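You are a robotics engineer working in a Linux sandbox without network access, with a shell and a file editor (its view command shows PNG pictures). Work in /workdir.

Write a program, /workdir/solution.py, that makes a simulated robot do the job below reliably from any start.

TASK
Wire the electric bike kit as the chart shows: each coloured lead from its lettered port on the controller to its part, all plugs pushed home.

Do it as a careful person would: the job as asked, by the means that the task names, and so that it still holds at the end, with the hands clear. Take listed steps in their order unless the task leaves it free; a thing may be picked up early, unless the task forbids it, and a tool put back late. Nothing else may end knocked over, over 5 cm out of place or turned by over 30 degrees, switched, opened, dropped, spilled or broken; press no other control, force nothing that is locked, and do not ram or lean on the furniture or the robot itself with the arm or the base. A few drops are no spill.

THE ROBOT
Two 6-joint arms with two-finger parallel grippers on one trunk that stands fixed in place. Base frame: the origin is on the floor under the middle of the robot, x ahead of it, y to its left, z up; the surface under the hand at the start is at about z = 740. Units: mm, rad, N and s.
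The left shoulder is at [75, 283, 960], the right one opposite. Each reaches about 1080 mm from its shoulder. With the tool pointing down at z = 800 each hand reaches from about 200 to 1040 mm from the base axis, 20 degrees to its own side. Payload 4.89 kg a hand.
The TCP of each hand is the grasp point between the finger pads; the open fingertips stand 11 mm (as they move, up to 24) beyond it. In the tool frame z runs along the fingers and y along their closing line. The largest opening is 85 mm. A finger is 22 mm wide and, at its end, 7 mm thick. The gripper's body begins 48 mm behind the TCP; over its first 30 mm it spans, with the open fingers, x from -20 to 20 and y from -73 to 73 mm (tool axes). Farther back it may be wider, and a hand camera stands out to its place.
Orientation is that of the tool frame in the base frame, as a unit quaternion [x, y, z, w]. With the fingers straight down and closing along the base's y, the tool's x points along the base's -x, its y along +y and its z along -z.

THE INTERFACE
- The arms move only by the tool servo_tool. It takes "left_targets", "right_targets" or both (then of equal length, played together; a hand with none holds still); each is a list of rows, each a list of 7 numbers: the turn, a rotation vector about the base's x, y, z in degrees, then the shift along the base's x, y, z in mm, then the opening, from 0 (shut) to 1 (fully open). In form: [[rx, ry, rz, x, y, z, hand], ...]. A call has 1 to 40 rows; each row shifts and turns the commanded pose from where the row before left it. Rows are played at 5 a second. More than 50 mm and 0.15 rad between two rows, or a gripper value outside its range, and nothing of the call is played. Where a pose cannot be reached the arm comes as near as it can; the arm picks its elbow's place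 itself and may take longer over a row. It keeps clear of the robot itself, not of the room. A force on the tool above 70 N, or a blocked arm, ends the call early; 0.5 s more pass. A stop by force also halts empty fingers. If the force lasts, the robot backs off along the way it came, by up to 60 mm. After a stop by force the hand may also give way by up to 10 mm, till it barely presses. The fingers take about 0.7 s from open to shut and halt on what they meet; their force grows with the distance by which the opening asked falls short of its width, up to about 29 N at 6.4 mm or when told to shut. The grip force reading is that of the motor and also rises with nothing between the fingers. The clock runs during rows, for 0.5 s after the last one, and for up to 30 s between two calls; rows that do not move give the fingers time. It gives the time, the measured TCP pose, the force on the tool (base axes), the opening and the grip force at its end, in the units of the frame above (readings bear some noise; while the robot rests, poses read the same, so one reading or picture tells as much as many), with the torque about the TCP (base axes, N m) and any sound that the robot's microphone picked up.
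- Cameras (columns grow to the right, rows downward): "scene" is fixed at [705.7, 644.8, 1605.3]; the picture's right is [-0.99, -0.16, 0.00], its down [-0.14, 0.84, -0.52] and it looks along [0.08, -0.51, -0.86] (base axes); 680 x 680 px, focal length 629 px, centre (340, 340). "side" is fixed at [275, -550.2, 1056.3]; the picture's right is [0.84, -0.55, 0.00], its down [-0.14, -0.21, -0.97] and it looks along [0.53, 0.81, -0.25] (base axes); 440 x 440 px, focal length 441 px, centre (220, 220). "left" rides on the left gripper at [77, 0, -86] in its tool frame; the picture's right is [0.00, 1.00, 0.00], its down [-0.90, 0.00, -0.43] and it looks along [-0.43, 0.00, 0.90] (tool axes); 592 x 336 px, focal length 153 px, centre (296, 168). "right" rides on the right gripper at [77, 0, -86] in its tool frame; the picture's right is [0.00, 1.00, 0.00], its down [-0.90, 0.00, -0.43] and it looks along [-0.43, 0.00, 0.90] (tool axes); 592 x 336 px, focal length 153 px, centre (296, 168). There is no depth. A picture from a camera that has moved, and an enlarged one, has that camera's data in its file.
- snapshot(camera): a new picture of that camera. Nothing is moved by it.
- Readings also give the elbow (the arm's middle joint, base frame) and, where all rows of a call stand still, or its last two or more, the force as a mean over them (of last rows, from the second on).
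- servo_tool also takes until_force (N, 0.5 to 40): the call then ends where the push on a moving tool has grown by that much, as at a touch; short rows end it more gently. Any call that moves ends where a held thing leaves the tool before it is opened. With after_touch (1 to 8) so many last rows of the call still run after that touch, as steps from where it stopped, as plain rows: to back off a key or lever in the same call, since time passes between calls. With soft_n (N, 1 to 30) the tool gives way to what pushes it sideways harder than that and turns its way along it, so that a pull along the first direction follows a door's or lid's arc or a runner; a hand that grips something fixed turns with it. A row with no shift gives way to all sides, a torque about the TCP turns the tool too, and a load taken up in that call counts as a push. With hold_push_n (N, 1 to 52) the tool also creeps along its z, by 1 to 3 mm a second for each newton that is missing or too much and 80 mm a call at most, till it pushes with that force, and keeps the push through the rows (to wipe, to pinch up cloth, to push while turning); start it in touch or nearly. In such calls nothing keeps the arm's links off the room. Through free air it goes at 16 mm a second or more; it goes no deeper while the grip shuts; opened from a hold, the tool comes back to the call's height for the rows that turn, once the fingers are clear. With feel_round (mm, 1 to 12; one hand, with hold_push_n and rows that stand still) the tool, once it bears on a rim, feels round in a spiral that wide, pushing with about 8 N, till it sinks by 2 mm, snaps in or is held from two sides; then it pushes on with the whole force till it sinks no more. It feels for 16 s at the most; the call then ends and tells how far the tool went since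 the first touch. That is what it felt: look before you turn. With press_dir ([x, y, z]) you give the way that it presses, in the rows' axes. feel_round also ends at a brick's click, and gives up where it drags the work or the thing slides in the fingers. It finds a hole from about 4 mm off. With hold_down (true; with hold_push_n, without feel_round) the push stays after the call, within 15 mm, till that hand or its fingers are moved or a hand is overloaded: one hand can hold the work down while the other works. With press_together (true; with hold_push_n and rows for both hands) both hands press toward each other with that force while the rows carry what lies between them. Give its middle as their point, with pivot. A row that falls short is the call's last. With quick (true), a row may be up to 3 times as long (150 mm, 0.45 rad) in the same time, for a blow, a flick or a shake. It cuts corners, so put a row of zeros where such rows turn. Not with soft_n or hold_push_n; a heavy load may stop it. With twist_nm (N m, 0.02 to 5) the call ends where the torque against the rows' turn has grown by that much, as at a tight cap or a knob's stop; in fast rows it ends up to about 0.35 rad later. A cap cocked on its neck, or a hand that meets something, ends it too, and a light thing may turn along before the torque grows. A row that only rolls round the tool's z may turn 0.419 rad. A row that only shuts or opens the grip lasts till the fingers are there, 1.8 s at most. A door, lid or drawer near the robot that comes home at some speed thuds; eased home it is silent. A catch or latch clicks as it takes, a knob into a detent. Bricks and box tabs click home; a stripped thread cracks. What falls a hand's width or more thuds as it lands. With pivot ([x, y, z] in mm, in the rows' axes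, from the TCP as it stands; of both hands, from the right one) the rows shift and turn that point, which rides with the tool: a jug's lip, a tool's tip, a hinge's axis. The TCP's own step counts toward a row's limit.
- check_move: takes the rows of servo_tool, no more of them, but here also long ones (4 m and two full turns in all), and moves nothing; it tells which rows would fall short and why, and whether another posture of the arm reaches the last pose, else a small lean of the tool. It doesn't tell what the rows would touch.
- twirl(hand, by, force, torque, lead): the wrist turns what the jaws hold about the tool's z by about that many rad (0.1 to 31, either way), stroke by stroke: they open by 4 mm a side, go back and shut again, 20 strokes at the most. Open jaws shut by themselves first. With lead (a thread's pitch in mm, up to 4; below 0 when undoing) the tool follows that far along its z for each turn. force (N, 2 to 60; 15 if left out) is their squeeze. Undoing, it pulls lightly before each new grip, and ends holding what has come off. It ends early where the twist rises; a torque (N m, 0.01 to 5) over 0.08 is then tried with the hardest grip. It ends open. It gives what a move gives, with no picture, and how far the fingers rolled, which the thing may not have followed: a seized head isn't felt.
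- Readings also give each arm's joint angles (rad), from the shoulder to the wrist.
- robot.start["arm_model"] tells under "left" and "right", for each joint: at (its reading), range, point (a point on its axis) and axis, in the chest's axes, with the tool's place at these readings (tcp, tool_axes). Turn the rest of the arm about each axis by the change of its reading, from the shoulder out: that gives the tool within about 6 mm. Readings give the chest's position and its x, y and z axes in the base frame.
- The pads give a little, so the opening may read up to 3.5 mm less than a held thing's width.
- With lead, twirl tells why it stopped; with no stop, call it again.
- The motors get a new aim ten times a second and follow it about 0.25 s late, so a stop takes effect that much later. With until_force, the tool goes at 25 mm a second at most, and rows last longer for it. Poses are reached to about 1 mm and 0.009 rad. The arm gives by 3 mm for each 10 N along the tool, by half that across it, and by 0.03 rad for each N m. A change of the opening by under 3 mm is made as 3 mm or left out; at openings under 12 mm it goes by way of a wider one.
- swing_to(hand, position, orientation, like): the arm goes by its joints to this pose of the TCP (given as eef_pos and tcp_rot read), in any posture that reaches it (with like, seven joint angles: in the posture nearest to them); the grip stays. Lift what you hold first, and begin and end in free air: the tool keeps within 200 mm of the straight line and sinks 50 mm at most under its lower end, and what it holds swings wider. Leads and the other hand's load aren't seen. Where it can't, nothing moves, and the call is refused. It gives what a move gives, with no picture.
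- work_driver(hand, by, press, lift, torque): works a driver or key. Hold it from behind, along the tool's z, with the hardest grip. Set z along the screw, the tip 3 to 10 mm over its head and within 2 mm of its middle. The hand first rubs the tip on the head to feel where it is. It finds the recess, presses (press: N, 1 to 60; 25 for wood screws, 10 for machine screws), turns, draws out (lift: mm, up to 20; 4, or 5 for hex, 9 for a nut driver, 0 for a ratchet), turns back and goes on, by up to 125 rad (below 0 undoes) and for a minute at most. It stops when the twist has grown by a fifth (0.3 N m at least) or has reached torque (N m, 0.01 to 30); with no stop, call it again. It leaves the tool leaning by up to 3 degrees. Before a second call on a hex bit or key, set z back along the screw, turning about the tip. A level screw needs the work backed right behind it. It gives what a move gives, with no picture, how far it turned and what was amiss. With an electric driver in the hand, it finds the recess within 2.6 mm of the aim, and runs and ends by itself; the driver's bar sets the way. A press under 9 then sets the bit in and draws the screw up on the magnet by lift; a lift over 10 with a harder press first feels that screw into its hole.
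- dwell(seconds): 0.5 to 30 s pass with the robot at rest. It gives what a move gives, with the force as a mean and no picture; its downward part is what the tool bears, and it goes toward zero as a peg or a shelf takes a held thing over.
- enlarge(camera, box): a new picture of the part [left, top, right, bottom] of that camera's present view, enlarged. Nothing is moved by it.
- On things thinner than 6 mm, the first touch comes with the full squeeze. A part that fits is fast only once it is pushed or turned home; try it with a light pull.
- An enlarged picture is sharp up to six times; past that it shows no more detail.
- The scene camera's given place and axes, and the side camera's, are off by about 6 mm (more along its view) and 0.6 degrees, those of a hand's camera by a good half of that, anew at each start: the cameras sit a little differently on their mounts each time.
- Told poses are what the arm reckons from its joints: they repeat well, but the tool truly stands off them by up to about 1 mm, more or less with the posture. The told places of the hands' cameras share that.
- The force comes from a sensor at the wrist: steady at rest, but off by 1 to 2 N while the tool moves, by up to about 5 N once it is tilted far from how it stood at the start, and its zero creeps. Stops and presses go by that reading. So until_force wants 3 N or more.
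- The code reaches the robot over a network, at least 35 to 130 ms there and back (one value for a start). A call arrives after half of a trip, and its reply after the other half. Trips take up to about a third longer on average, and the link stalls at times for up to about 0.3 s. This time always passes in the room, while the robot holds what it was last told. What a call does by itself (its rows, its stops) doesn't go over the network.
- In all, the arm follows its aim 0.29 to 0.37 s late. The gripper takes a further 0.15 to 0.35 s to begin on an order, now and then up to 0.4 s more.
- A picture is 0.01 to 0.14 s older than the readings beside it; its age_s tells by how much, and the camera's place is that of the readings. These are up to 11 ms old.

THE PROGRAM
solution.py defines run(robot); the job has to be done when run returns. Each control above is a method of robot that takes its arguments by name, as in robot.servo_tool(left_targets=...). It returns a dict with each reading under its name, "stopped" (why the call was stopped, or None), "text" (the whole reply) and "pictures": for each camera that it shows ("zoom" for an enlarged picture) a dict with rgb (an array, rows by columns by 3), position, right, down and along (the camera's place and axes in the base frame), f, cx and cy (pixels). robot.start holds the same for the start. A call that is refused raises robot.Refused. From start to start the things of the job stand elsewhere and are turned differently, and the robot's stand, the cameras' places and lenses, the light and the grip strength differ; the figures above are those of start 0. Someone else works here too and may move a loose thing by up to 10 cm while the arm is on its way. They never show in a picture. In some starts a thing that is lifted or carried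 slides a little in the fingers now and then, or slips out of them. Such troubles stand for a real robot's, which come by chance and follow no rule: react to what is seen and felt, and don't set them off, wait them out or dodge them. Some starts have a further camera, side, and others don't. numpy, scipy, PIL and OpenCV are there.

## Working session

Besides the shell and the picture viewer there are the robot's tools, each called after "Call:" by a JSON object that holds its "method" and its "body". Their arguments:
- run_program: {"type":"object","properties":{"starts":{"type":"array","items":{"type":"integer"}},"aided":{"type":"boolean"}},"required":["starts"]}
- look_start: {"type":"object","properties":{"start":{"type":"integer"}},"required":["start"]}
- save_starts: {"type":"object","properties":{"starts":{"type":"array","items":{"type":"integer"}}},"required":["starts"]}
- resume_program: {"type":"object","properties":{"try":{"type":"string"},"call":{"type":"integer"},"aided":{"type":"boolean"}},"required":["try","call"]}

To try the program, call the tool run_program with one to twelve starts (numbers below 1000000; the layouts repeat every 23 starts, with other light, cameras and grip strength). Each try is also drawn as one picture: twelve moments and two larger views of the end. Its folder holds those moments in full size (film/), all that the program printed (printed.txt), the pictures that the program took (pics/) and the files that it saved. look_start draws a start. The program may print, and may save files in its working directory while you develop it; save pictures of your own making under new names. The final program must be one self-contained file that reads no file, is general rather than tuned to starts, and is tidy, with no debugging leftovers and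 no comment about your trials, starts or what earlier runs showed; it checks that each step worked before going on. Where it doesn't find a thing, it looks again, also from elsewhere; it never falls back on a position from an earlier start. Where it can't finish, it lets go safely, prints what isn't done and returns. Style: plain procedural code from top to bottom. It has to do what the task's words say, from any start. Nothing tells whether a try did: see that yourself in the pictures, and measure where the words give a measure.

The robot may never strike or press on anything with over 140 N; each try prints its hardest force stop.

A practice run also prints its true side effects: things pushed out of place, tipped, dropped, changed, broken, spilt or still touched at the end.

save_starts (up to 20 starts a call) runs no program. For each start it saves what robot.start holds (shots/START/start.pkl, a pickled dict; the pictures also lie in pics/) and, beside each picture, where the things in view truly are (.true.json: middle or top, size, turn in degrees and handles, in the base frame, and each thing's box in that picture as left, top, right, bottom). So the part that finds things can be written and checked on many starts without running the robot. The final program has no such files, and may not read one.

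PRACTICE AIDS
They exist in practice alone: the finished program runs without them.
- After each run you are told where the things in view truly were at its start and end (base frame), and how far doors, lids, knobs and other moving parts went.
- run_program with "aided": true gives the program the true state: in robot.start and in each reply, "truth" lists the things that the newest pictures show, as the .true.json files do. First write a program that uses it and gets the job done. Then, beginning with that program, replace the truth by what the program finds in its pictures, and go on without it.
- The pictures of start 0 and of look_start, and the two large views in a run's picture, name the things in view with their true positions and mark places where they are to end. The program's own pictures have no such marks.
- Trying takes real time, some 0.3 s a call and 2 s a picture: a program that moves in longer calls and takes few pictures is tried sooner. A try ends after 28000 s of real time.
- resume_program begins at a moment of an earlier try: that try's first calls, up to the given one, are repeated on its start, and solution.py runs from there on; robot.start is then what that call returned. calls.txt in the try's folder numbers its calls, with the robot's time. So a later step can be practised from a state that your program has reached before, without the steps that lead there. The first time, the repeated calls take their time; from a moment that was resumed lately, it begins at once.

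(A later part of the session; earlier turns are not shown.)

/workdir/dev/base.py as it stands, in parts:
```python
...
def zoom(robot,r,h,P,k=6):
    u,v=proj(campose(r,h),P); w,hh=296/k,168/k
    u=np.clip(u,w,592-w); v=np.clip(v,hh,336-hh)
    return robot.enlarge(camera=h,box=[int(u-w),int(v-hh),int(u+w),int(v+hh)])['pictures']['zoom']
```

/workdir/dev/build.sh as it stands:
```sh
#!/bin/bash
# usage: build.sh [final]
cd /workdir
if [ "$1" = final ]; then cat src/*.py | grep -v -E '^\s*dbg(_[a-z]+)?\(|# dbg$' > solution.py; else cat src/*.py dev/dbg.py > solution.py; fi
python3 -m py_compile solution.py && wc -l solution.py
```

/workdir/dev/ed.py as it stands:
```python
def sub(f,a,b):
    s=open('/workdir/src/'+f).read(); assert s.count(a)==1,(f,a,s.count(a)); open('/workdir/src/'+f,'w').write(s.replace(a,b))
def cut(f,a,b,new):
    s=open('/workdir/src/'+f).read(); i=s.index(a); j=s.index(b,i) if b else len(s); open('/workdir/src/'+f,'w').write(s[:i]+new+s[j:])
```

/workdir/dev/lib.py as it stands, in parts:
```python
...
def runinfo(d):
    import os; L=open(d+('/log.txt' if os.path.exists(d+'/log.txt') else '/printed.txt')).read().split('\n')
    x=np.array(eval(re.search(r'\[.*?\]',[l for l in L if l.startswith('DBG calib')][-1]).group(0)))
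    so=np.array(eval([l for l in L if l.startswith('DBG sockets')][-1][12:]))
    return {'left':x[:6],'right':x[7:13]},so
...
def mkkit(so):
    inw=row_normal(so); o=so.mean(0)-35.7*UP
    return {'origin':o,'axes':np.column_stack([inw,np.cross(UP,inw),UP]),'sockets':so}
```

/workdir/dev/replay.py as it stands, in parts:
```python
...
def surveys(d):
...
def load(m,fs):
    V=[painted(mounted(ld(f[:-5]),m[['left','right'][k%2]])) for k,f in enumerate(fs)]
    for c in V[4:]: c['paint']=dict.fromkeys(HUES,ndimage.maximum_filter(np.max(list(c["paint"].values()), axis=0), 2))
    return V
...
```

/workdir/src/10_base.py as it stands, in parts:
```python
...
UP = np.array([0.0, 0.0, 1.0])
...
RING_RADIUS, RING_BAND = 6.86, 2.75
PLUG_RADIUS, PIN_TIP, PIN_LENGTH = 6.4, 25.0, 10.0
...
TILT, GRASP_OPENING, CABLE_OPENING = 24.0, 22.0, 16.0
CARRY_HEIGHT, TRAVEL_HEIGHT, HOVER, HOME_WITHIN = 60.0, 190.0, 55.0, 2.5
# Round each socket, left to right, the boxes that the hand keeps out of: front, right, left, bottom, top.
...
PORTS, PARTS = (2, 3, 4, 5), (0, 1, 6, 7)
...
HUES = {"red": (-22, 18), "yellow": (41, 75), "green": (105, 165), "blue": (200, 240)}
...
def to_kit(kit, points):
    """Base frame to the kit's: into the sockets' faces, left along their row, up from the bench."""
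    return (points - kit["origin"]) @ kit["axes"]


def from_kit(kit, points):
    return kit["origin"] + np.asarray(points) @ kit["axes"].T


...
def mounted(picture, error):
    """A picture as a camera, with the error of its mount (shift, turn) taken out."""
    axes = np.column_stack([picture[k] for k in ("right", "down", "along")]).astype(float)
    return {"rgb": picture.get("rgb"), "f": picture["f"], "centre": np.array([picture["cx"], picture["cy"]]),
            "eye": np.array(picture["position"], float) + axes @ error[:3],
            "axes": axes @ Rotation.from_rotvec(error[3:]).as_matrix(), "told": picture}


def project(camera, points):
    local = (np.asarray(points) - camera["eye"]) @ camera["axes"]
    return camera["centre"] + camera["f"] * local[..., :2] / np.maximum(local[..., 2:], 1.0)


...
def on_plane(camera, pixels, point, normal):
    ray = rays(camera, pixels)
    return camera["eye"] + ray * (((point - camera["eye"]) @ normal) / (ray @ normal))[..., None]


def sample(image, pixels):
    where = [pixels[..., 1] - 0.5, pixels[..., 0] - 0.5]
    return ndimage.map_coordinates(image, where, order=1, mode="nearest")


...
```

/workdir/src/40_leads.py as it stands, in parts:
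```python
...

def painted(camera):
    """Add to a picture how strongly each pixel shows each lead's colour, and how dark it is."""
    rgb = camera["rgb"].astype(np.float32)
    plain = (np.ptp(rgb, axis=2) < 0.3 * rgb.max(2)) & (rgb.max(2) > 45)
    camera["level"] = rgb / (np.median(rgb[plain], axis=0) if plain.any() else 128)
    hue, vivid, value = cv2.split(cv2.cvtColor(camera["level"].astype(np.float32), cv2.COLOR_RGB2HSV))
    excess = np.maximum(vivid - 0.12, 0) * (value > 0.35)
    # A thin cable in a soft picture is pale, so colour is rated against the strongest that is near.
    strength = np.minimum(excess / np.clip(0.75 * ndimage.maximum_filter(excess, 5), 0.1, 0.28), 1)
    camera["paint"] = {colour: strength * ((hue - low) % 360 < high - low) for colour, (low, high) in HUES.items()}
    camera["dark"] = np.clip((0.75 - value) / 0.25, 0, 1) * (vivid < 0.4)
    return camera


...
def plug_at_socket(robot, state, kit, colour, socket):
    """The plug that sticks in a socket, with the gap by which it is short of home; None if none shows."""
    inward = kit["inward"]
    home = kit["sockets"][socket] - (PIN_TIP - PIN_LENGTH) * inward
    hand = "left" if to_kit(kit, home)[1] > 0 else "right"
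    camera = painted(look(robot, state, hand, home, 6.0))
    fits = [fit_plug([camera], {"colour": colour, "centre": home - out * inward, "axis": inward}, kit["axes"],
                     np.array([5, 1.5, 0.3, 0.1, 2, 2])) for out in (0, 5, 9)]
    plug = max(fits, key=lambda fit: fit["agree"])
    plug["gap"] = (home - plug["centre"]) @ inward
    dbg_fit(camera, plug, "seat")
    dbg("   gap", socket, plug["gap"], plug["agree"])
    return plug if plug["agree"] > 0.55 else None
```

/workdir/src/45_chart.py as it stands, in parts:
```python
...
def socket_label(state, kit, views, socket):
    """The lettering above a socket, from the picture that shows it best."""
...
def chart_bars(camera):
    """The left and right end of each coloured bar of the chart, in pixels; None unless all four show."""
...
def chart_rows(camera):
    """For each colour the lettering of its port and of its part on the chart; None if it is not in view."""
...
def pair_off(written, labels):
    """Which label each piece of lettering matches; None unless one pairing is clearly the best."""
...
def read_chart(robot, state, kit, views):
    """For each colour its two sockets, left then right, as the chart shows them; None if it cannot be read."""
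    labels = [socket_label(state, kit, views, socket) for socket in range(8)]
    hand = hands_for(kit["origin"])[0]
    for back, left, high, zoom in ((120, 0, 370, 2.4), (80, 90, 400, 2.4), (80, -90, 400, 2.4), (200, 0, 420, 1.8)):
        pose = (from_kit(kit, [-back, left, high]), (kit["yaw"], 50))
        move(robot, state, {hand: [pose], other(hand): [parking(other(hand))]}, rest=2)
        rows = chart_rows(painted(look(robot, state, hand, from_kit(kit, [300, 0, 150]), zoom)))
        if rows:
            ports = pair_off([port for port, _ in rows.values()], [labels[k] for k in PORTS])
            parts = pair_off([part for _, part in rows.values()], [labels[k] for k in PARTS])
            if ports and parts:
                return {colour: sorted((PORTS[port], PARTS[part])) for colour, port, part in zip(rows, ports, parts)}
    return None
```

View /workdir/v/a.png

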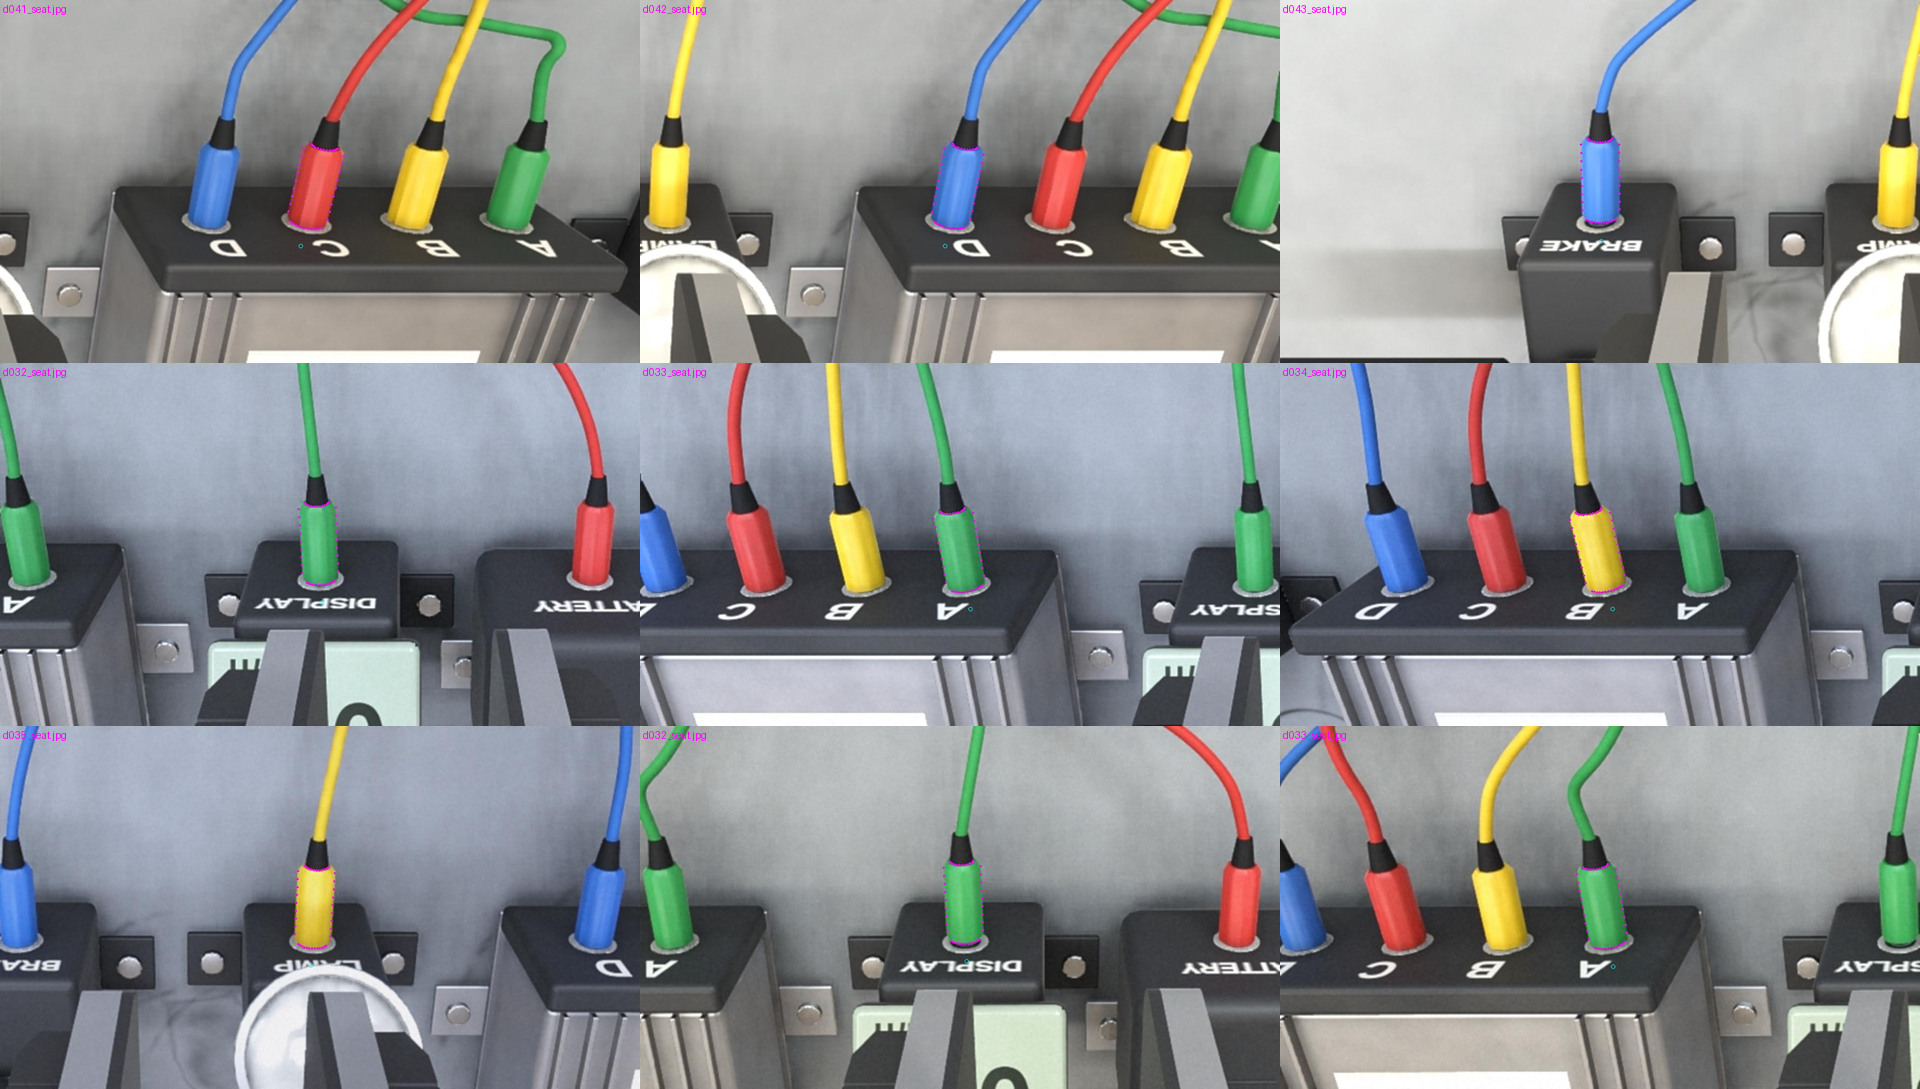

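```bash
cd /workdir && cat > /tmp/e.py <<'E'
exec(open('/workdir/dev/ed.py').read())
sub('40_leads.py','''    plug["gap"] = (home - plug["centre"]) @ inward
''','''    # The gap is counted from the top of the ring as this same picture shows it.
    upright = project(camera, mouth + np.arange(5.0, 12.5, 0.1)[:, None] * UP)
    profile = sample(camera["level"].min(2), upright + np.arange(-2, 3)[:, None, None] * [1, 0]).mean(0)
    rim = upright[ndimage.gaussian_filter1d(profile, 5, order=1).argmin()]
    rim = on_plane(camera, rim, mouth + (RING_RADIUS + RING_BAND / 2) * UP, UP)
    plug["gap"] = (rim - plug["centre"]) @ inward - (PIN_TIP - PIN_LENGTH)
''')
sub('40_leads.py','''    inward = kit["inward"]
    home = kit["sockets"][socket] - (PIN''','''    inward, mouth = kit["inward"], kit["sockets"][socket]
    home = mouth - (PIN''')
E
python3 /tmp/e.py; cat > /tmp/t1.py <<'E'
import sys; sys.argv=sys.argv[:1]
exec(open('/workdir/dev/replay.py').read())
dbg=lambda *a:None
for s in (0,1,3,4,7,10,13,14):
    d=f'/workdir/runs/015_start{s}'
    m,kit,S=surveys(d)
    fs=sorted(glob.glob(d+'/pics/*zoom.json'),key=lambda f:int(f.split('/')[-1].split('_')[0]))[-8:]
    order=[int(l.split()[1]) for l in open(d+'/log.txt') if l.strip().startswith('gap')][-8:]
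    out={}
    for f,k in zip(fs,order):
        look=lambda robot,state,hand,p,z: mounted(ld(f[:-5]),m[hand])
        c=[c for c,v in kit['wiring'].items() if k in v][0]
        out[k]=plug_at_socket(None,None,kit,c,k)['gap']
    print(s,np.array([out[k] for k in range(8)]))
E
python3 /tmp/t1.py
```

```text
0 [0.5 2.2 0.7 0.5 0.2 0.2 0.6 0.3]
1 [1.2 0.7 0.3 0.3 0.1 0.4 0.6 2.4]
3 [0.3 0.3 0.  0.1 0.2 1.2 0.7 0.5]
4 [0.4 0.3 0.1 0.4 0.4 0.2 0.5 0.4]
7 [0.6 0.3 0.2 0.4 0.4 0.9 0.4 0.6]
10 [0.2 0.1 0.4 0.3 0.3 0.1 0.4 0.5]
13 [0.3 0.6 0.3 0.1 0.2 0.2 0.4 0.5]
14 [0.5 0.4 0.2 0.3 0.2 1.3 0.4 0.3]
```

```bash
cd /workdir && sed -i 's/60.0, 190.0, 55.0, 2.5$/60.0, 190.0, 55.0, 1.1/' src/10_base.py && dev/build.sh
```

```text
1210 solution.py
```

Call:
{"method": "run_program", "body": {"starts": [0,1,2,3,4,5,7,9,10,11,14,22]}}

```text
start 0: the program ran to its end; ended at 969 s after 507 calls; force stops 0; side effects: none; picture: runs/016_start0/film.png
truly, at the start (base frame, mm): green lead middle [743.0, 218.0, 747.0]; green plug middle [731.0, 427.0, 746.0], turned -177.0 degrees; green plug middle [765.0, 9.0, 746.0], turned -174.0 degrees; yellow lead middle [665.0, 49.0, 742.0]; yellow plug middle [648.0, 258.0, 746.0], turned 5.0 degrees; yellow plug middle [682.0, -160.0, 746.0], turned 5.0 degrees; red lead middle [764.0, 122.0, 744.0]; red plug middle [759.0, 328.0, 746.0], turned 13.0 degrees; red plug middle [730.0, -84.0, 746.0], turned -7.0 degrees; blue lead middle [763.0, 106.0, 742.0]; blue plug middle [700.0, 305.0, 746.0], turned 17.0 degrees; blue plug middle [808.0, -98.0, 746.0], turned 12.0 degrees
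truly, at the end (base frame, mm): green lead middle [723.0, 208.0, 761.0]; green plug middle [833.0, 263.0, 776.0], turned 90.0 degrees; green plug middle [833.0, 159.0, 775.0], turned -89.0 degrees; yellow lead middle [727.0, 36.0, 758.0]; yellow plug middle [833.0, 123.0, 776.0], turned -90.0 degrees; yellow plug middle [833.0, -50.0, 776.0], turned 90.0 degrees; red lead middle [745.0, 219.0, 765.0]; red plug middle [833.0, 360.0, 776.0], turned -89.0 degrees; red plug middle [833.0, 87.0, 776.0], turned 90.0 degrees; blue lead middle [731.0, -50.0, 757.0]; blue plug middle [833.0, 51.0, 776.0], turned -90.0 degrees; blue plug middle [833.0, -155.0, 775.0], turned 90.0 degrees
Done: all eight plugs are home.

start 1: the program ran to its end; ended at 55 s after 39 calls; force stops 0; side effects: none; picture: runs/016_start1/film.png
truly, at the start (base frame, mm): green lead middle [801.0, 31.0, 742.0]; green plug middle [808.0, 240.0, 746.0], turned -2.0 degrees; green plug middle [793.0, -179.0, 746.0], turned -2.0 degrees; yellow lead middle [684.0, -133.0, 742.0]; yellow plug middle [666.0, 76.0, 746.0], turned 5.0 degrees; yellow plug middle [706.0, -342.0, 746.0], turned 5.0 degrees; red lead middle [761.0, -58.0, 742.0]; red plug middle [789.0, 150.0, 746.0], turned -8.0 degrees; red plug middle [733.0, -266.0, 746.0], turned -8.0 degrees; blue lead middle [713.0, 37.0, 743.0]; blue plug middle [728.0, 244.0, 746.0], turned -6.0 degrees; blue plug middle [742.0, -167.0, 750.0], turned 22.0 degrees
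truly, at the end (base frame, mm): green lead middle [801.0, 31.0, 742.0]; green plug middle [808.0, 240.0, 746.0], turned -2.0 degrees; green plug middle [793.0, -179.0, 746.0], turned -2.0 degrees; yellow lead middle [684.0, -133.0, 742.0]; yellow plug middle [666.0, 76.0, 746.0], turned 5.0 degrees; yellow plug middle [706.0, -342.0, 746.0], turned 5.0 degrees; red lead middle [761.0, -58.0, 742.0]; red plug middle [789.0, 150.0, 746.0], turned -8.0 degrees; red plug middle [733.0, -266.0, 746.0], turned -8.0 degrees; blue lead middle [713.0, 37.0, 743.0]; blue plug middle [728.0, 244.0, 746.0], turned -6.0 degrees; blue plug middle [742.0, -167.0, 750.0], turned 22.0 degrees
Not done: the chart could not be read, so no lead is connected.

start 2: the program ran to its end; ended at 55 s after 39 calls; force stops 0; side effects: none; picture: runs/016_start2/film.png
truly, at the start (base frame, mm): green lead middle [773.0, 67.0, 743.0]; green plug middle [766.0, 276.0, 746.0], turned -4.0 degrees; green plug middle [813.0, -137.0, 746.0], turned 19.0 degrees; yellow lead middle [642.0, 90.0, 742.0]; yellow plug middle [665.0, 299.0, 746.0], turned -6.0 degrees; yellow plug middle [620.0, -118.0, 746.0], turned -6.0 degrees; red lead middle [800.0, -42.0, 742.0]; red plug middle [805.0, 168.0, 746.0], turned -3.0 degrees; red plug middle [791.0, -251.0, 746.0], turned -1.0 degrees; blue lead middle [732.0, -42.0, 742.0]; blue plug middle [711.0, 167.0, 746.0], turned 6.0 degrees; blue plug middle [752.0, -251.0, 746.0], turned 6.0 degrees
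truly, at the end (base frame, mm): green lead middle [773.0, 67.0, 743.0]; green plug middle [766.0, 276.0, 746.0], turned -4.0 degrees; green plug middle [813.0, -137.0, 746.0], turned 19.0 degrees; yellow lead middle [642.0, 90.0, 742.0]; yellow plug middle [665.0, 299.0, 746.0], turned -6.0 degrees; yellow plug middle [620.0, -118.0, 746.0], turned -6.0 degrees; red lead middle [800.0, -42.0, 742.0]; red plug middle [805.0, 168.0, 746.0], turned -3.0 degrees; red plug middle [791.0, -251.0, 746.0], turned -1.0 degrees; blue lead middle [732.0, -42.0, 742.0]; blue plug middle [711.0, 167.0, 746.0], turned 6.0 degrees; blue plug middle [752.0, -251.0, 746.0], turned 6.0 degrees
Not done: the chart could not be read, so no lead is connected.

start 3: the program ran to its end; ended at 754 s after 402 calls; force stops 0; side effects: none; picture: runs/016_start3/film.png
truly, at the start (base frame, mm): green lead middle [787.0, 198.0, 742.0]; green plug middle [786.0, 407.0, 746.0], turned 0.0 degrees; green plug middle [787.0, -12.0, 746.0], turned 0.0 degrees; yellow lead middle [687.0, -7.0, 742.0]; yellow plug middle [695.0, 202.0, 746.0], turned -2.0 degrees; yellow plug middle [679.0, -217.0, 746.0], turned -2.0 degrees; red lead middle [859.0, 183.0, 742.0]; red plug middle [866.0, 392.0, 746.0], turned -5.0 degrees; red plug middle [821.0, -19.0, 746.0], turned -23.0 degrees; blue lead middle [844.0, 15.0, 748.0]; blue plug middle [860.0, 223.0, 750.0], turned 172.0 degrees; blue plug middle [830.0, -194.0, 746.0], turned 176.0 degrees
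truly, at the end (base frame, mm): green lead middle [773.0, 212.0, 759.0]; green plug middle [883.0, 263.0, 776.0], turned -90.0 degrees; green plug middle [883.0, 159.0, 776.0], turned 90.0 degrees; yellow lead middle [777.0, 36.0, 758.0]; yellow plug middle [883.0, 123.0, 776.0], turned -90.0 degrees; yellow plug middle [883.0, -50.0, 776.0], turned 90.0 degrees; red lead middle [797.0, 221.0, 756.0]; red plug middle [883.0, 360.0, 776.0], turned -90.0 degrees; red plug middle [883.0, 87.0, 776.0], turned 90.0 degrees; blue lead middle [782.0, -52.0, 760.0]; blue plug middle [883.0, 51.0, 776.0], turned 90.0 degrees; blue plug middle [883.0, -155.0, 776.0], turned -90.0 degrees
Done: all eight plugs are home.

start 4: the program ran to its end; ended at 916 s after 464 calls; force stops 0; side effects: none; picture: runs/016_start4/film.png
truly, at the start (base frame, mm): green lead middle [769.0, 107.0, 742.0]; green plug middle [787.0, 316.0, 746.0], turned -5.0 degrees; green plug middle [750.0, -102.0, 746.0], turned -5.0 degrees; yellow lead middle [655.0, 151.0, 742.0]; yellow plug middle [669.0, 360.0, 746.0], turned -4.0 degrees; yellow plug middle [641.0, -59.0, 746.0], turned -4.0 degrees; red lead middle [821.0, 75.0, 742.0]; red plug middle [830.0, 284.0, 746.0], turned -2.0 degrees; red plug middle [812.0, -135.0, 746.0], turned -2.0 degrees; blue lead middle [665.0, -6.0, 742.0]; blue plug middle [687.0, 203.0, 746.0], turned -6.0 degrees; blue plug middle [641.0, -214.0, 746.0], turned -6.0 degrees
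truly, at the end (base frame, mm): green lead middle [722.0, 163.0, 758.0]; green plug middle [833.0, 213.0, 776.0], turned -90.0 degrees; green plug middle [833.0, 109.0, 776.0], turned 90.0 degrees; yellow lead middle [728.0, -14.0, 757.0]; yellow plug middle [833.0, 73.0, 776.0], turned -90.0 degrees; yellow plug middle [833.0, -100.0, 776.0], turned 89.0 degrees; red lead middle [748.0, 171.0, 755.0]; red plug middle [833.0, 310.0, 775.0], turned -89.0 degrees; red plug middle [833.0, 37.0, 776.0], turned 90.0 degrees; blue lead middle [732.0, -99.0, 756.0]; blue plug middle [833.0, 1.0, 775.0], turned -89.0 degrees; blue plug middle [833.0, -205.0, 776.0], turned 90.0 degrees
Done: all eight plugs are home.

start 5: the program ran to its end; ended at 861 s after 444 calls; force stops 0; side effects: none; picture: runs/016_start5/film.png
truly, at the start (base frame, mm): green lead middle [724.0, 111.0, 742.0]; green plug middle [707.0, 320.0, 746.0], turned 5.0 degrees; green plug middle [741.0, -99.0, 746.0], turned 5.0 degrees; yellow lead middle [756.0, -126.0, 744.0]; yellow plug middle [819.0, 72.0, 746.0], turned -13.0 degrees; yellow plug middle [707.0, -327.0, 746.0], turned -2.0 degrees; red lead middle [777.0, 97.0, 744.0]; red plug middle [770.0, 305.0, 746.0], turned 1.0 degrees; red plug middle [838.0, -98.0, 746.0], turned 33.0 degrees; blue lead middle [780.0, -44.0, 742.0]; blue plug middle [802.0, 164.0, 746.0], turned -6.0 degrees; blue plug middle [757.0, -252.0, 746.0], turned -12.0 degrees
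truly, at the end (base frame, mm): green lead middle [722.0, 111.0, 758.0]; green plug middle [833.0, 163.0, 776.0], turned -90.0 degrees; green plug middle [833.0, 59.0, 776.0], turned 90.0 degrees; yellow lead middle [728.0, -65.0, 757.0]; yellow plug middle [833.0, 23.0, 776.0], turned -90.0 degrees; yellow plug middle [833.0, -150.0, 776.0], turned 90.0 degrees; red lead middle [747.0, 120.0, 760.0]; red plug middle [833.0, 260.0, 776.0], turned -90.0 degrees; red plug middle [833.0, -13.0, 776.0], turned 89.0 degrees; blue lead middle [731.0, -152.0, 759.0]; blue plug middle [833.0, -49.0, 776.0], turned -89.0 degrees; blue plug middle [833.0, -255.0, 776.0], turned 90.0 degrees
Done: all eight plugs are home.

start 7: the program ran to its end; ended at 915 s after 465 calls; force stops 0; side effects: none; picture: runs/016_start7/film.png
truly, at the start (base frame, mm): green lead middle [767.0, 210.0, 744.0]; green plug middle [738.0, 418.0, 746.0], turned 9.0 degrees; green plug middle [801.0, 4.0, 746.0], turned 6.0 degrees; yellow lead middle [630.0, 69.0, 742.0]; yellow plug middle [629.0, 279.0, 746.0], turned 0.0 degrees; yellow plug middle [630.0, -141.0, 746.0], turned 0.0 degrees; red lead middle [825.0, -47.0, 742.0]; red plug middle [806.0, 162.0, 746.0], turned 6.0 degrees; red plug middle [845.0, -256.0, 746.0], turned 5.0 degrees; blue lead middle [769.0, 90.0, 742.0]; blue plug middle [808.0, 295.0, 746.0], turned -6.0 degrees; blue plug middle [742.0, -116.0, 746.0], turned 2.0 degrees
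truly, at the end (base frame, mm): green lead middle [722.0, 212.0, 760.0]; green plug middle [833.0, 263.0, 776.0], turned -90.0 degrees; green plug middle [833.0, 159.0, 776.0], turned 90.0 degrees; yellow lead middle [727.0, 36.0, 759.0]; yellow plug middle [833.0, 123.0, 776.0], turned -90.0 degrees; yellow plug middle [833.0, -50.0, 776.0], turned 89.0 degrees; red lead middle [748.0, 221.0, 756.0]; red plug middle [833.0, 360.0, 776.0], turned -90.0 degrees; red plug middle [833.0, 87.0, 776.0], turned 90.0 degrees; blue lead middle [731.0, -51.0, 758.0]; blue plug middle [833.0, 51.0, 776.0], turned -89.0 degrees; blue plug middle [833.0, -155.0, 776.0], turned 89.0 degrees
Done: all eight plugs are home.

start 9: the program ran to its end; ended at 702 s after 361 calls; force stops 0; side effects: none; picture: runs/016_start9/film.png
truly, at the start (base frame, mm): green lead middle [876.0, -130.0, 742.0]; green plug middle [876.0, 80.0, 746.0], turned 0.0 degrees; green plug middle [875.0, -340.0, 746.0], turned 0.0 degrees; yellow lead middle [681.0, -33.0, 742.0]; yellow plug middle [666.0, 176.0, 746.0], turned 4.0 degrees; yellow plug middle [695.0, -242.0, 746.0], turned 4.0 degrees; red lead middle [831.0, -37.0, 742.0]; red plug middle [836.0, 172.0, 746.0], turned -1.0 degrees; red plug middle [826.0, -247.0, 746.0], turned -1.0 degrees; blue lead middle [745.0, -74.0, 742.0]; blue plug middle [757.0, 135.0, 746.0], turned -3.0 degrees; blue plug middle [732.0, -283.0, 746.0], turned -3.0 degrees
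truly, at the end (base frame, mm): green lead middle [773.0, 13.0, 758.0]; green plug middle [883.0, 63.0, 776.0], turned -90.0 degrees; green plug middle [883.0, -41.0, 776.0], turned 90.0 degrees; yellow lead middle [778.0, -163.0, 757.0]; yellow plug middle [883.0, -77.0, 776.0], turned -90.0 degrees; yellow plug middle [883.0, -250.0, 776.0], turned 90.0 degrees; red lead middle [798.0, 21.0, 756.0]; red plug middle [883.0, 160.0, 776.0], turned -90.0 degrees; red plug middle [883.0, -113.0, 776.0], turned 90.0 degrees; blue lead middle [781.0, -250.0, 758.0]; blue plug middle [883.0, -149.0, 776.0], turned -90.0 degrees; blue plug middle [883.0, -355.0, 776.0], turned 90.0 degrees; orange tyre lever middle [708.0, 810.0, 753.0], turned -90.0 degrees
Done: all eight plugs are home.

start 10: the program ran to its end; ended at 53 s after 39 calls; force stops 0; side effects: none; picture: runs/016_start10/film.png
truly, at the start (base frame, mm): green lead middle [722.0, -82.0, 742.0]; green plug middle [725.0, 127.0, 746.0], turned -1.0 degrees; green plug middle [719.0, -292.0, 746.0], turned -1.0 degrees; yellow lead middle [636.0, -106.0, 742.0]; yellow plug middle [652.0, 104.0, 746.0], turned -4.0 degrees; yellow plug middle [620.0, -315.0, 746.0], turned -4.0 degrees; red lead middle [767.0, 41.0, 745.0]; red plug middle [766.0, 247.0, 746.0], turned -15.0 degrees; red plug middle [792.0, -166.0, 746.0], turned 1.0 degrees; blue lead middle [794.0, 148.0, 742.0]; blue plug middle [818.0, 357.0, 746.0], turned -8.0 degrees; blue plug middle [762.0, -59.0, 746.0], turned -9.0 degrees
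truly, at the end (base frame, mm): green lead middle [722.0, -82.0, 742.0]; green plug middle [725.0, 127.0, 746.0], turned -1.0 degrees; green plug middle [719.0, -292.0, 746.0], turned -1.0 degrees; yellow lead middle [636.0, -106.0, 742.0]; yellow plug middle [652.0, 104.0, 746.0], turned -4.0 degrees; yellow plug middle [620.0, -315.0, 746.0], turned -4.0 degrees; red lead middle [767.0, 41.0, 745.0]; red plug middle [766.0, 247.0, 746.0], turned -15.0 degrees; red plug middle [792.0, -166.0, 746.0], turned 1.0 degrees; blue lead middle [794.0, 148.0, 742.0]; blue plug middle [818.0, 357.0, 746.0], turned -8.0 degrees; blue plug middle [762.0, -59.0, 746.0], turned -9.0 degrees
Not done: the chart could not be read, so no lead is connected.

start 11: the program ran to its end; ended at 1070 s after 562 calls; force stops 0; side effects: none; picture: runs/016_start11/film.png
truly, at the start (base frame, mm): green lead middle [716.0, 104.0, 742.0]; green plug middle [692.0, 312.0, 746.0], turned 7.0 degrees; green plug middle [741.0, -105.0, 746.0], turned 7.0 degrees; yellow lead middle [707.0, -41.0, 742.0]; yellow plug middle [670.0, 166.0, 746.0], turned 10.0 degrees; yellow plug middle [745.0, -247.0, 746.0], turned 10.0 degrees; red lead middle [812.0, -90.0, 742.0]; red plug middle [798.0, 119.0, 746.0], turned -2.0 degrees; red plug middle [820.0, -299.0, 746.0], turned -2.0 degrees; blue lead middle [800.0, 4.0, 744.0]; blue plug middle [816.0, 210.0, 746.0], turned 8.0 degrees; blue plug middle [788.0, -201.0, 746.0], turned 11.0 degrees
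truly, at the end (base frame, mm): green lead middle [723.0, 113.0, 759.0]; green plug middle [833.0, 163.0, 776.0], turned -90.0 degrees; green plug middle [833.0, 59.0, 776.0], turned 90.0 degrees; yellow lead middle [727.0, -64.0, 758.0]; yellow plug middle [833.0, 23.0, 776.0], turned -90.0 degrees; yellow plug middle [833.0, -150.0, 776.0], turned 89.0 degrees; red lead middle [747.0, 121.0, 762.0]; red plug middle [833.0, 260.0, 776.0], turned -90.0 degrees; red plug middle [833.0, -13.0, 776.0], turned 89.0 degrees; blue lead middle [731.0, -151.0, 758.0]; blue plug middle [833.0, -49.0, 776.0], turned -89.0 degrees; blue plug middle [833.0, -255.0, 776.0], turned 89.0 degrees
Done: all eight plugs are home.

start 14: the program ran to its end; ended at 1083 s after 523 calls; force stops 0; side effects: none; picture: runs/016_start14/film.png
truly, at the start (base frame, mm): green lead middle [760.0, -20.0, 742.0]; green plug middle [778.0, 189.0, 746.0], turned -5.0 degrees; green plug middle [741.0, -229.0, 746.0], turned -5.0 degrees; yellow lead middle [778.0, -221.0, 743.0]; yellow plug middle [818.0, -17.0, 747.0], turned -20.0 degrees; yellow plug middle [746.0, -428.0, 746.0], turned -9.0 degrees; red lead middle [802.0, -12.0, 744.0]; red plug middle [817.0, 197.0, 746.0], turned -3.0 degrees; red plug middle [779.0, -220.0, 750.0], turned -9.0 degrees; blue lead middle [686.0, -20.0, 742.0]; blue plug middle [666.0, 189.0, 746.0], turned 5.0 degrees; blue plug middle [706.0, -229.0, 746.0], turned 5.0 degrees
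truly, at the end (base frame, mm): green lead middle [723.0, 10.0, 760.0]; green plug middle [833.0, 63.0, 776.0], turned -90.0 degrees; green plug middle [833.0, -41.0, 776.0], turned 90.0 degrees; yellow lead middle [728.0, -164.0, 756.0]; yellow plug middle [833.0, -77.0, 776.0], turned -90.0 degrees; yellow plug middle [833.0, -250.0, 776.0], turned 90.0 degrees; red lead middle [747.0, 20.0, 758.0]; red plug middle [833.0, 160.0, 776.0], turned -90.0 degrees; red plug middle [833.0, -113.0, 776.0], turned 90.0 degrees; blue lead middle [731.0, -250.0, 760.0]; blue plug middle [833.0, -149.0, 776.0], turned -90.0 degrees; blue plug middle [833.0, -355.0, 776.0], turned 90.0 degrees; orange tyre lever middle [658.0, 810.0, 753.0], turned -90.0 degrees; glue tube middle [778.0, 735.0, 748.0], turned -96.0 degrees; orange tyre lever middle [703.0, 810.0, 753.0], turned -90.0 degrees; lever rest middle [681.0, 813.0, 745.0], turned -90.0 degrees
Done: all eight plugs are home.

start 22: the program ran to its end; ended at 807 s after 429 calls; force stops 0; side effects: none; picture: runs/016_start22/film.png
truly, at the start (base frame, mm): green lead middle [700.0, 47.0, 742.0]; green plug middle [657.0, 252.0, 746.0], turned 12.0 degrees; green plug middle [744.0, -159.0, 746.0], turned 12.0 degrees; yellow lead middle [674.0, -157.0, 742.0]; yellow plug middle [661.0, 52.0, 746.0], turned 4.0 degrees; yellow plug middle [689.0, -367.0, 746.0], turned 4.0 degrees; red lead middle [783.0, -69.0, 747.0]; red plug middle [773.0, 139.0, 746.0], turned -5.0 degrees; red plug middle [824.0, -274.0, 746.0], turned 10.0 degrees; blue lead middle [804.0, -37.0, 749.0]; blue plug middle [825.0, 172.0, 746.0], turned -2.0 degrees; blue plug middle [766.0, -243.0, 746.0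], turned -18.0 degrees
truly, at the end (base frame, mm): green lead middle [724.0, 121.0, 758.0]; green plug middle [833.0, 163.0, 776.0], turned -90.0 degrees; green plug middle [833.0, 59.0, 776.0], turned 90.0 degrees; yellow lead middle [727.0, -63.0, 759.0]; yellow plug middle [833.0, 23.0, 776.0], turned -90.0 degrees; yellow plug middle [833.0, -150.0, 776.0], turned 90.0 degrees; red lead middle [747.0, 116.0, 762.0]; red plug middle [833.0, 260.0, 775.0], turned -89.0 degrees; red plug middle [833.0, -13.0, 776.0], turned 88.0 degrees; blue lead middle [731.0, -150.0, 757.0]; blue plug middle [833.0, -49.0, 776.0], turned -90.0 degrees; blue plug middle [833.0, -255.0, 776.0], turned 90.0 degrees
Done: all eight plugs are home.
```

```bash
cd /workdir; cat runs/016_start{1,2,10}/log.txt | grep -v DBG; grep -h match runs/01[56]_start*/log.txt | tr '\n' ' '; cat > /tmp/t1.py <<'E'
import sys; sys.argv=sys.argv[:1]
exec(open('/workdir/dev/replay.py').read())
from PIL import Image
rows=[]
for s in (1,2,10):
    d=f'/workdir/runs/016_start{s}'; m,so=runinfo(d)
    f=sorted(glob.glob(d+'/pics/*zoom.json'),key=lambda f:int(f.split('/')[-1].split('_')[0]))[-4]
    c=painted(mounted(ld(f[:-5]),m['left']))
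    o=np.zeros_like(c['rgb'])
    for col,rgb in zip(HUES,((255,0,0),(255,255,0),(0,255,0),(0,90,255))): o[cv2.blur(c['paint'][col],(3,3))>0.6]=rgb
    b=chart_bars(c)
    for e in (b or {}).values(): cv2.line(o,tuple(e[0].astype(int).tolist()),tuple(e[1].astype(int).tolist()),(255,255,255),1)
    rows.append(np.hstack([c['rgb'],o]))
Image.fromarray(np.vstack(rows)).save('v/a.png')
E
python3 /tmp/t1.py
```

```text
   match [0.0, 0.0, 0.0, 45.0] 0.0
   match [0.0, 0.0, 15.0, 0.0] 0.0
   match [0.0, 0.0, 0.0, 46.0] 0.0
   match [0.0, 0.0, 14.0, 0.0] 0.0
   match [0.0, 0.0, 0.0, -2.0] 0.0
   match [0.0, 0.0, 15.0, 0.0] 0.0
wiring None
wiring None
   match [0.0, 0.0, 0.0, 0.0] 0.0
   match [0.0, 0.0, 24.0, 20.0] 0.0
   match [0.0, 0.0, 76.0, 56.0] 0.0
   match [0.0, 0.0, 19.0, 5.0] 0.0
   match [0.0, 0.0, 5.0, 0.0] 0.0
   match [0.0, 0.0, 8.0, 0.0] 0.0
wiring None
   match [73.0, 66.0, 81.0, 65.0] 0.23    match [96.0, 98.0, 97.0, 93.0] 1.29    match [67.0, 66.0, 79.0, 71.0] 0.31    match [94.0, 98.0, 94.0, 95.0] 1.28    match [64.0, 74.0, 79.0, 72.0] 0.3    match [96.0, 97.0, 95.0, 93.0] 1.3    match [72.0, 71.0, 84.0, 66.0] 0.31    match [98.0, 98.0, 97.0, 93.0] 1.29    match [69.0, 76.0, 82.0, 69.0] 0.29    match [97.0, 97.0, 96.0, 97.0] 1.3    match [65.0, 68.0, 79.0, 66.0] 0.22    match [91.0, 98.0, 96.0, 98.0] 1.3    match [72.0, 67.0, 85.0, 73.0] 0.34    match [98.0, 96.0, 98.0, 93.0] 1.37    match [66.0, 76.0, 76.0, 59.0] 0.31    match [94.0, 96.0, 95.0, 94.0] 1.23    match [65.0, 72.0, 77.0, 65.0] 0.28    match [-3.0, 98.0, 96.0, 97.0] 0.69    match [68.0, 69.0, 73.0, 64.0] 0.28    match [98.0, 99.0, 95.0, 93.0] 1.24    match [65.0, 77.0, 79.0, 62.0] 0.3    match [94.0, 98.0, 94.0, 97.0] 1.2    match [69.0, 71.0, 81.0, 73.0] 0.25    match [98.0, 98.0, 98.0, 90.0] 1.31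    match [69.0, 77.0, 83.0, 68.0] 0.31    match [94.0, 96.0, 88.0, 95.0] 1.27    match [0.0, 0.0, 0.0, 45.0] 0.0    match [0.0, 0.0, 15.0, 0.0] 0.0    match [68.0, 73.0, 79.0, 71.0] 0.31    match [98.0, 99.0, 96.0, 99.0] 1.31    match [0.0, 0.0, 0.0, 45.0] 0.0    match [0.0, 0.0, 15.0, 0.0] 0.0    match [0.0, 0.0, 0.0, 46.0] 0.0    match [0.0, 0.0, 14.0, 0.0] 0.0    match [0.0, 0.0, 0.0, -2.0] 0.0    match [0.0, 0.0, 15.0, 0.0] 0.0    match [0.0, 0.0, 0.0, 0.0] 0.0    match [0.0, 0.0, 24.0, 20.0] 0.0    match [0.0, 0.0, 76.0, 56.0] 0.0    match [0.0, 0.0, 19.0, 5.0] 0.0    match [0.0, 0.0, 5.0, 0.0] 0.0    match [0.0, 0.0, 8.0, 0.0] 0.0    match [70.0, 69.0, 86.0, 75.0] 0.29    match [91.0, 23.0, 98.0, 97.0] 0.99    match [68.0, 80.0, 84.0, 64.0] 0.28    match [97.0, 96.0, 95.0, 95.0] 1.34    match [64.0, 72.0, 79.0, 61.0] 0.23    match [96.0, 99.0, 95.0, 95.0] 1.27    match [55.0, 43.0, 75.0, 0.0] 0.34    match [75.0, 70.0, 79.0, 0.0] 0.68    match [69.0, 75.0, 82.0, 64.0] 0.28    match [96.0, 98.0, 95.0, 98.0] 1.38    match [0.0, 0.0, 14.0, -1.0] 0.0    match [0.0, 0.0, 15.0, 0.0] 0.0    match [0.0, 0.0, 14.0, 0.0] 0.0    match [0.0, 0.0, 14.0, 0.0] 0.0    match [0.0, 0.0, 13.0, 0.0] 0.0    match [17.0, 64.0, 72.0, 0.0] 0.26    match [66.0, 76.0, 78.0, 69.0] 0.31    match [96.0, 97.0, 81.0, 93.0] 1.18    match [64.0, 66.0, 77.0, 65.0] 0.28    match [-3.0, 98.0, 96.0, 97.0] 0.69    match [67.0, 66.0, 75.0, 62.0] 0.29    match [96.0, 98.0, 95.0, -6.0] 0.8    match [68.0, 62.0, 75.0, 65.0] 0.22    match [95.0, 98.0, 97.0, 94.0] 1.23    match [0.0, 40.0, 66.0, 21.0] 0.32    match [7.0, 27.0, 5.0, 0.0] 0.15    match [66.0, 77.0, 79.0, 68.0] 0.28    match [97.0, 98.0, 98.0, 98.0] 1.33    match [0.0, 0.0, 12.0, 22.0] 0.0    match [0.0, 0.0, 17.0, 0.0] 0.0    match [0.0, 29.0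, -22.0, 0.0] 0.0    match [0.0, 74.0, 59.0, 0.0] 0.0    match [0.0, 0.0, 13.0, 0.0] 0.0    match [0.0, 0.0, 25.0, 0.0] 0.0    match [74.0, 74.0, 86.0, 78.0] 0.25    match [92.0, 98.0, 90.0, 97.0] 1.34    match [0.0, 0.0, 77.0, 51.0] 0.0    match [0.0, 0.0, 0.0, 5.0] 0.0    match [0.0, 0.0, 74.0, 64.0] 0.0    match [0.0, 0.0, 0.0, 9.0] 0.0    match [69.0, 79.0, 82.0, 57.0] 0.27    match [95.0, 97.0, 93.0, 94.0] 1.25 
```

View /workdir/v/a.png

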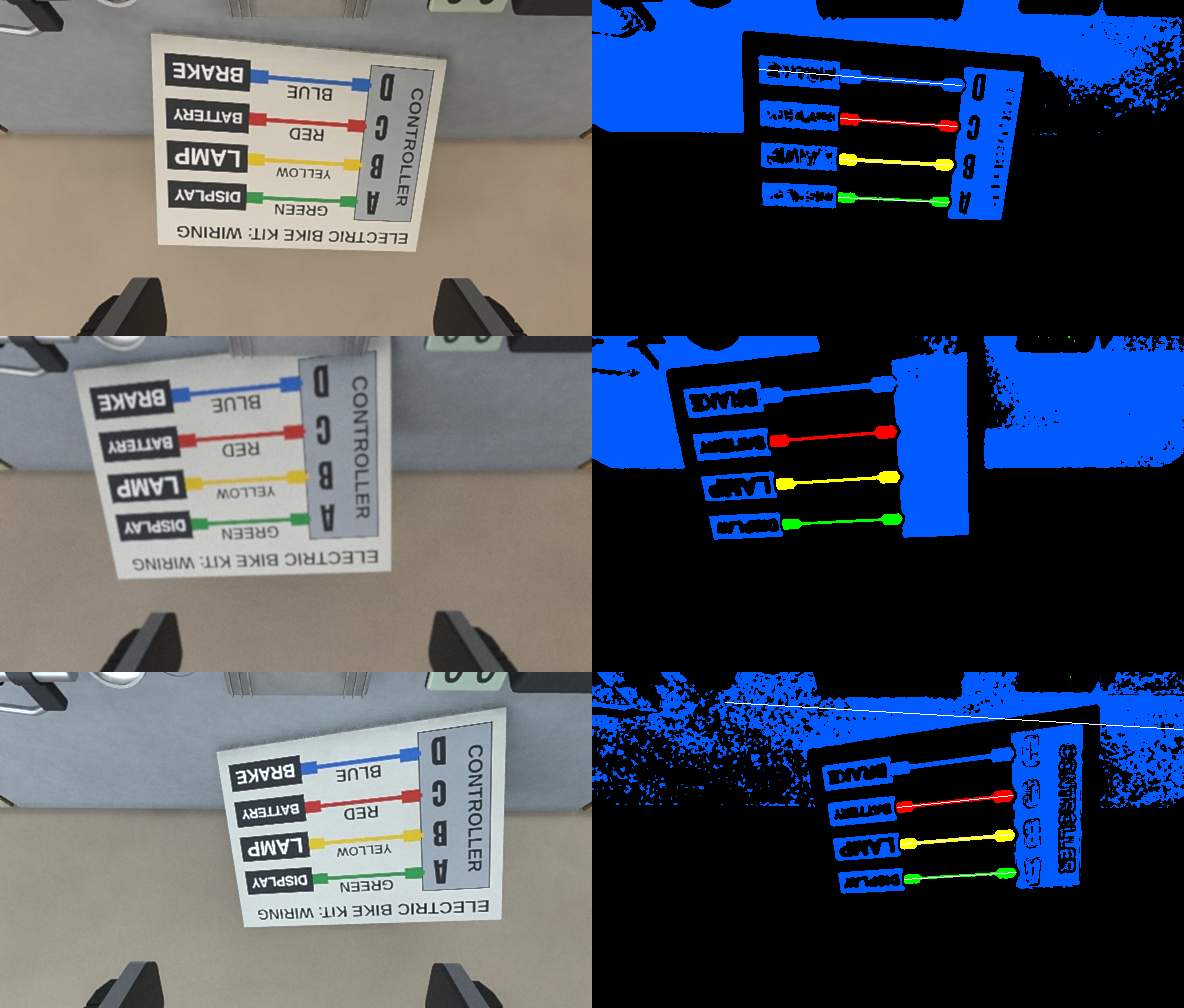

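```bash
cd /workdir && cat > /tmp/e.py <<'E'
exec(open('/workdir/dev/ed.py').read())
sub('40_leads.py','def painted(camera):','def painted(camera, palest=0.12):')
sub('40_leads.py','np.maximum(vivid - 0.12, 0)','np.maximum(vivid - palest, 0)')
sub('45_chart.py','''        rows = chart_rows(painted(look(robot, state, hand, from_kit(kit, [300, 0, 150]), zoom)))''','''        rows = chart_rows(painted(look(robot, state, hand, from_kit(kit, [300, 0, 150]), zoom), palest=0.3))''')
E
python3 /tmp/e.py; cat > dev/charttest.py <<'E'
import sys; A=sys.argv[1:]; sys.argv=sys.argv[:1]
exec(open('/workdir/dev/replay.py').read())
from PIL import Image
L=[]
dbg=lambda *a:L.append(' '.join(str(v) for v in a[1:]))
bad=[]
for d in A:
    m,so=runinfo(d); kit=mkkit(so); state={'mount':m}
    fs=sorted(glob.glob(d+'/pics/*zoom.json'),key=lambda f:int(f.split('/')[-1].split('_')[0]))
    views=[];charts=[]
    for f in fs[:45]:
        j=json.load(open(f)); k=to_kit(kit,np.array(j['position']))
        if k[2]>370 and j['along'][2]>-0.75: charts.append(f)
        elif not charts: views.append(f)
    n=len(views); hs=[['left','right'][(i//3)%2] for i in range(n-12)]+['left']*6+['right']*6
    V=[(h,mounted(ld(f[:-5]),m[h])) for h,f in zip(hs,views)]
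    labels=[socket_label(state,kit,V,s) for s in range(8)]
    for f in charts:
        L.clear(); c=painted(mounted(ld(f[:-5]),m['left']),0.3); rows=chart_rows(c); r=None
        if rows:
            po=pair_off([p for p,_ in rows.values()],[labels[k] for k in PORTS]); pa=pair_off([p for _,p in rows.values()],[labels[k] for k in PARTS])
            r=(po,pa)
        print(d[5:],f.split('/')[-1][:3],'OK ' if r==((0,1,2,3),(1,2,0,3)) else 'BAD',r,L)
E
python3 dev/charttest.py runs/016_start* runs/015_start13
```

```text
016_start0 042 OK  ((0, 1, 2, 3), (1, 2, 0, 3)) ['[72. 74. 83. 67.] 0.27', '[97. 98. 98. 98.] 1.31']
016_start1 042 OK  ((0, 1, 2, 3), (1, 2, 0, 3)) ['[63. 76. 82. 69.] 0.28', '[97. 98. 96. 93.] 1.25']
016_start1 044 OK  ((0, 1, 2, 3), (1, 2, 0, 3)) ['[67. 76. 82. 67.] 0.28', '[98. 99. 98. 96.] 1.26']
016_start1 047 BAD None []
016_start10 042 OK  ((0, 1, 2, 3), (1, 2, 0, 3)) ['[64. 74. 78. 66.] 0.26', '[96. 97. 98. 95.] 1.31']
016_start10 044 OK  ((0, 1, 2, 3), (1, 2, 0, 3)) ['[68. 70. 78. 65.] 0.28', '[95. 95. 97. 95.] 1.24']
016_start10 047 BAD None []
016_start11 042 OK  ((0, 1, 2, 3), (1, 2, 0, 3)) ['[69. 77. 84. 68.] 0.27', '[98. 97. 97. 96.] 1.38']
016_start2 042 OK  ((0, 1, 2, 3), (1, 2, 0, 3)) ['[74. 79. 85. 63.] 0.29', '[97. 97. 97. 96.] 1.39']
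016_start2 044 OK  ((0, 1, 2, 3), (1, 2, 0, 3)) ['[73. 77. 85. 74.] 0.31', '[98. 96. 98. 96.] 1.43']
016_start2 047 BAD None []
016_start22 042 OK  ((0, 1, 2, 3), (1, 2, 0, 3)) ['[69. 75. 83. 60.] 0.22', '[97. 98. 98. 95.] 1.38']
016_start3 042 OK  ((0, 1, 2, 3), (1, 2, 0, 3)) ['[66. 72. 75. 66.] 0.29', '[97. 97. 95. 93.] 1.27']
016_start3 044 OK  ((0, 1, 2, 3), (1, 2, 0, 3)) ['[64. 69. 77. 55.] 0.29', '[98. 96. 95. 91.] 1.24']
016_start3 047 BAD None []
016_start4 042 BAD ((0, 1, 2, 3), None) ['[68. 65. 77. 57.] 0.25', '[10. 97. 94.  8.] 0.28']
016_start4 044 OK  ((0, 1, 2, 3), (1, 2, 0, 3)) ['[68. 68. 75. 66.] 0.25', '[97. 98. 94. 96.] 1.3']
016_start5 042 OK  ((0, 1, 2, 3), (1, 2, 0, 3)) ['[65. 74. 79. 65.] 0.29', '[97. 99. 98. 95.] 1.34']
016_start7 042 OK  ((0, 1, 2, 3), (1, 2, 0, 3)) ['[70. 68. 83. 60.] 0.25', '[97. 98. 98. 93.] 1.28']
016_start7 044 OK  ((0, 1, 2, 3), (1, 2, 0, 3)) ['[68. 68. 84. 65.] 0.25', '[98. 97. 98. 90.] 1.28']
016_start7 047 BAD None []
016_start9 042 BAD ((0, 1, 2, 3), None) ['[69. 80. 79. 70.] 0.31', '[93. 97. 97. 21.] 0.99']
016_start9 044 OK  ((0, 1, 2, 3), (1, 2, 0, 3)) ['[68. 77. 82. 68.] 0.29', '[96. 97. 97. 94.] 1.29']
```

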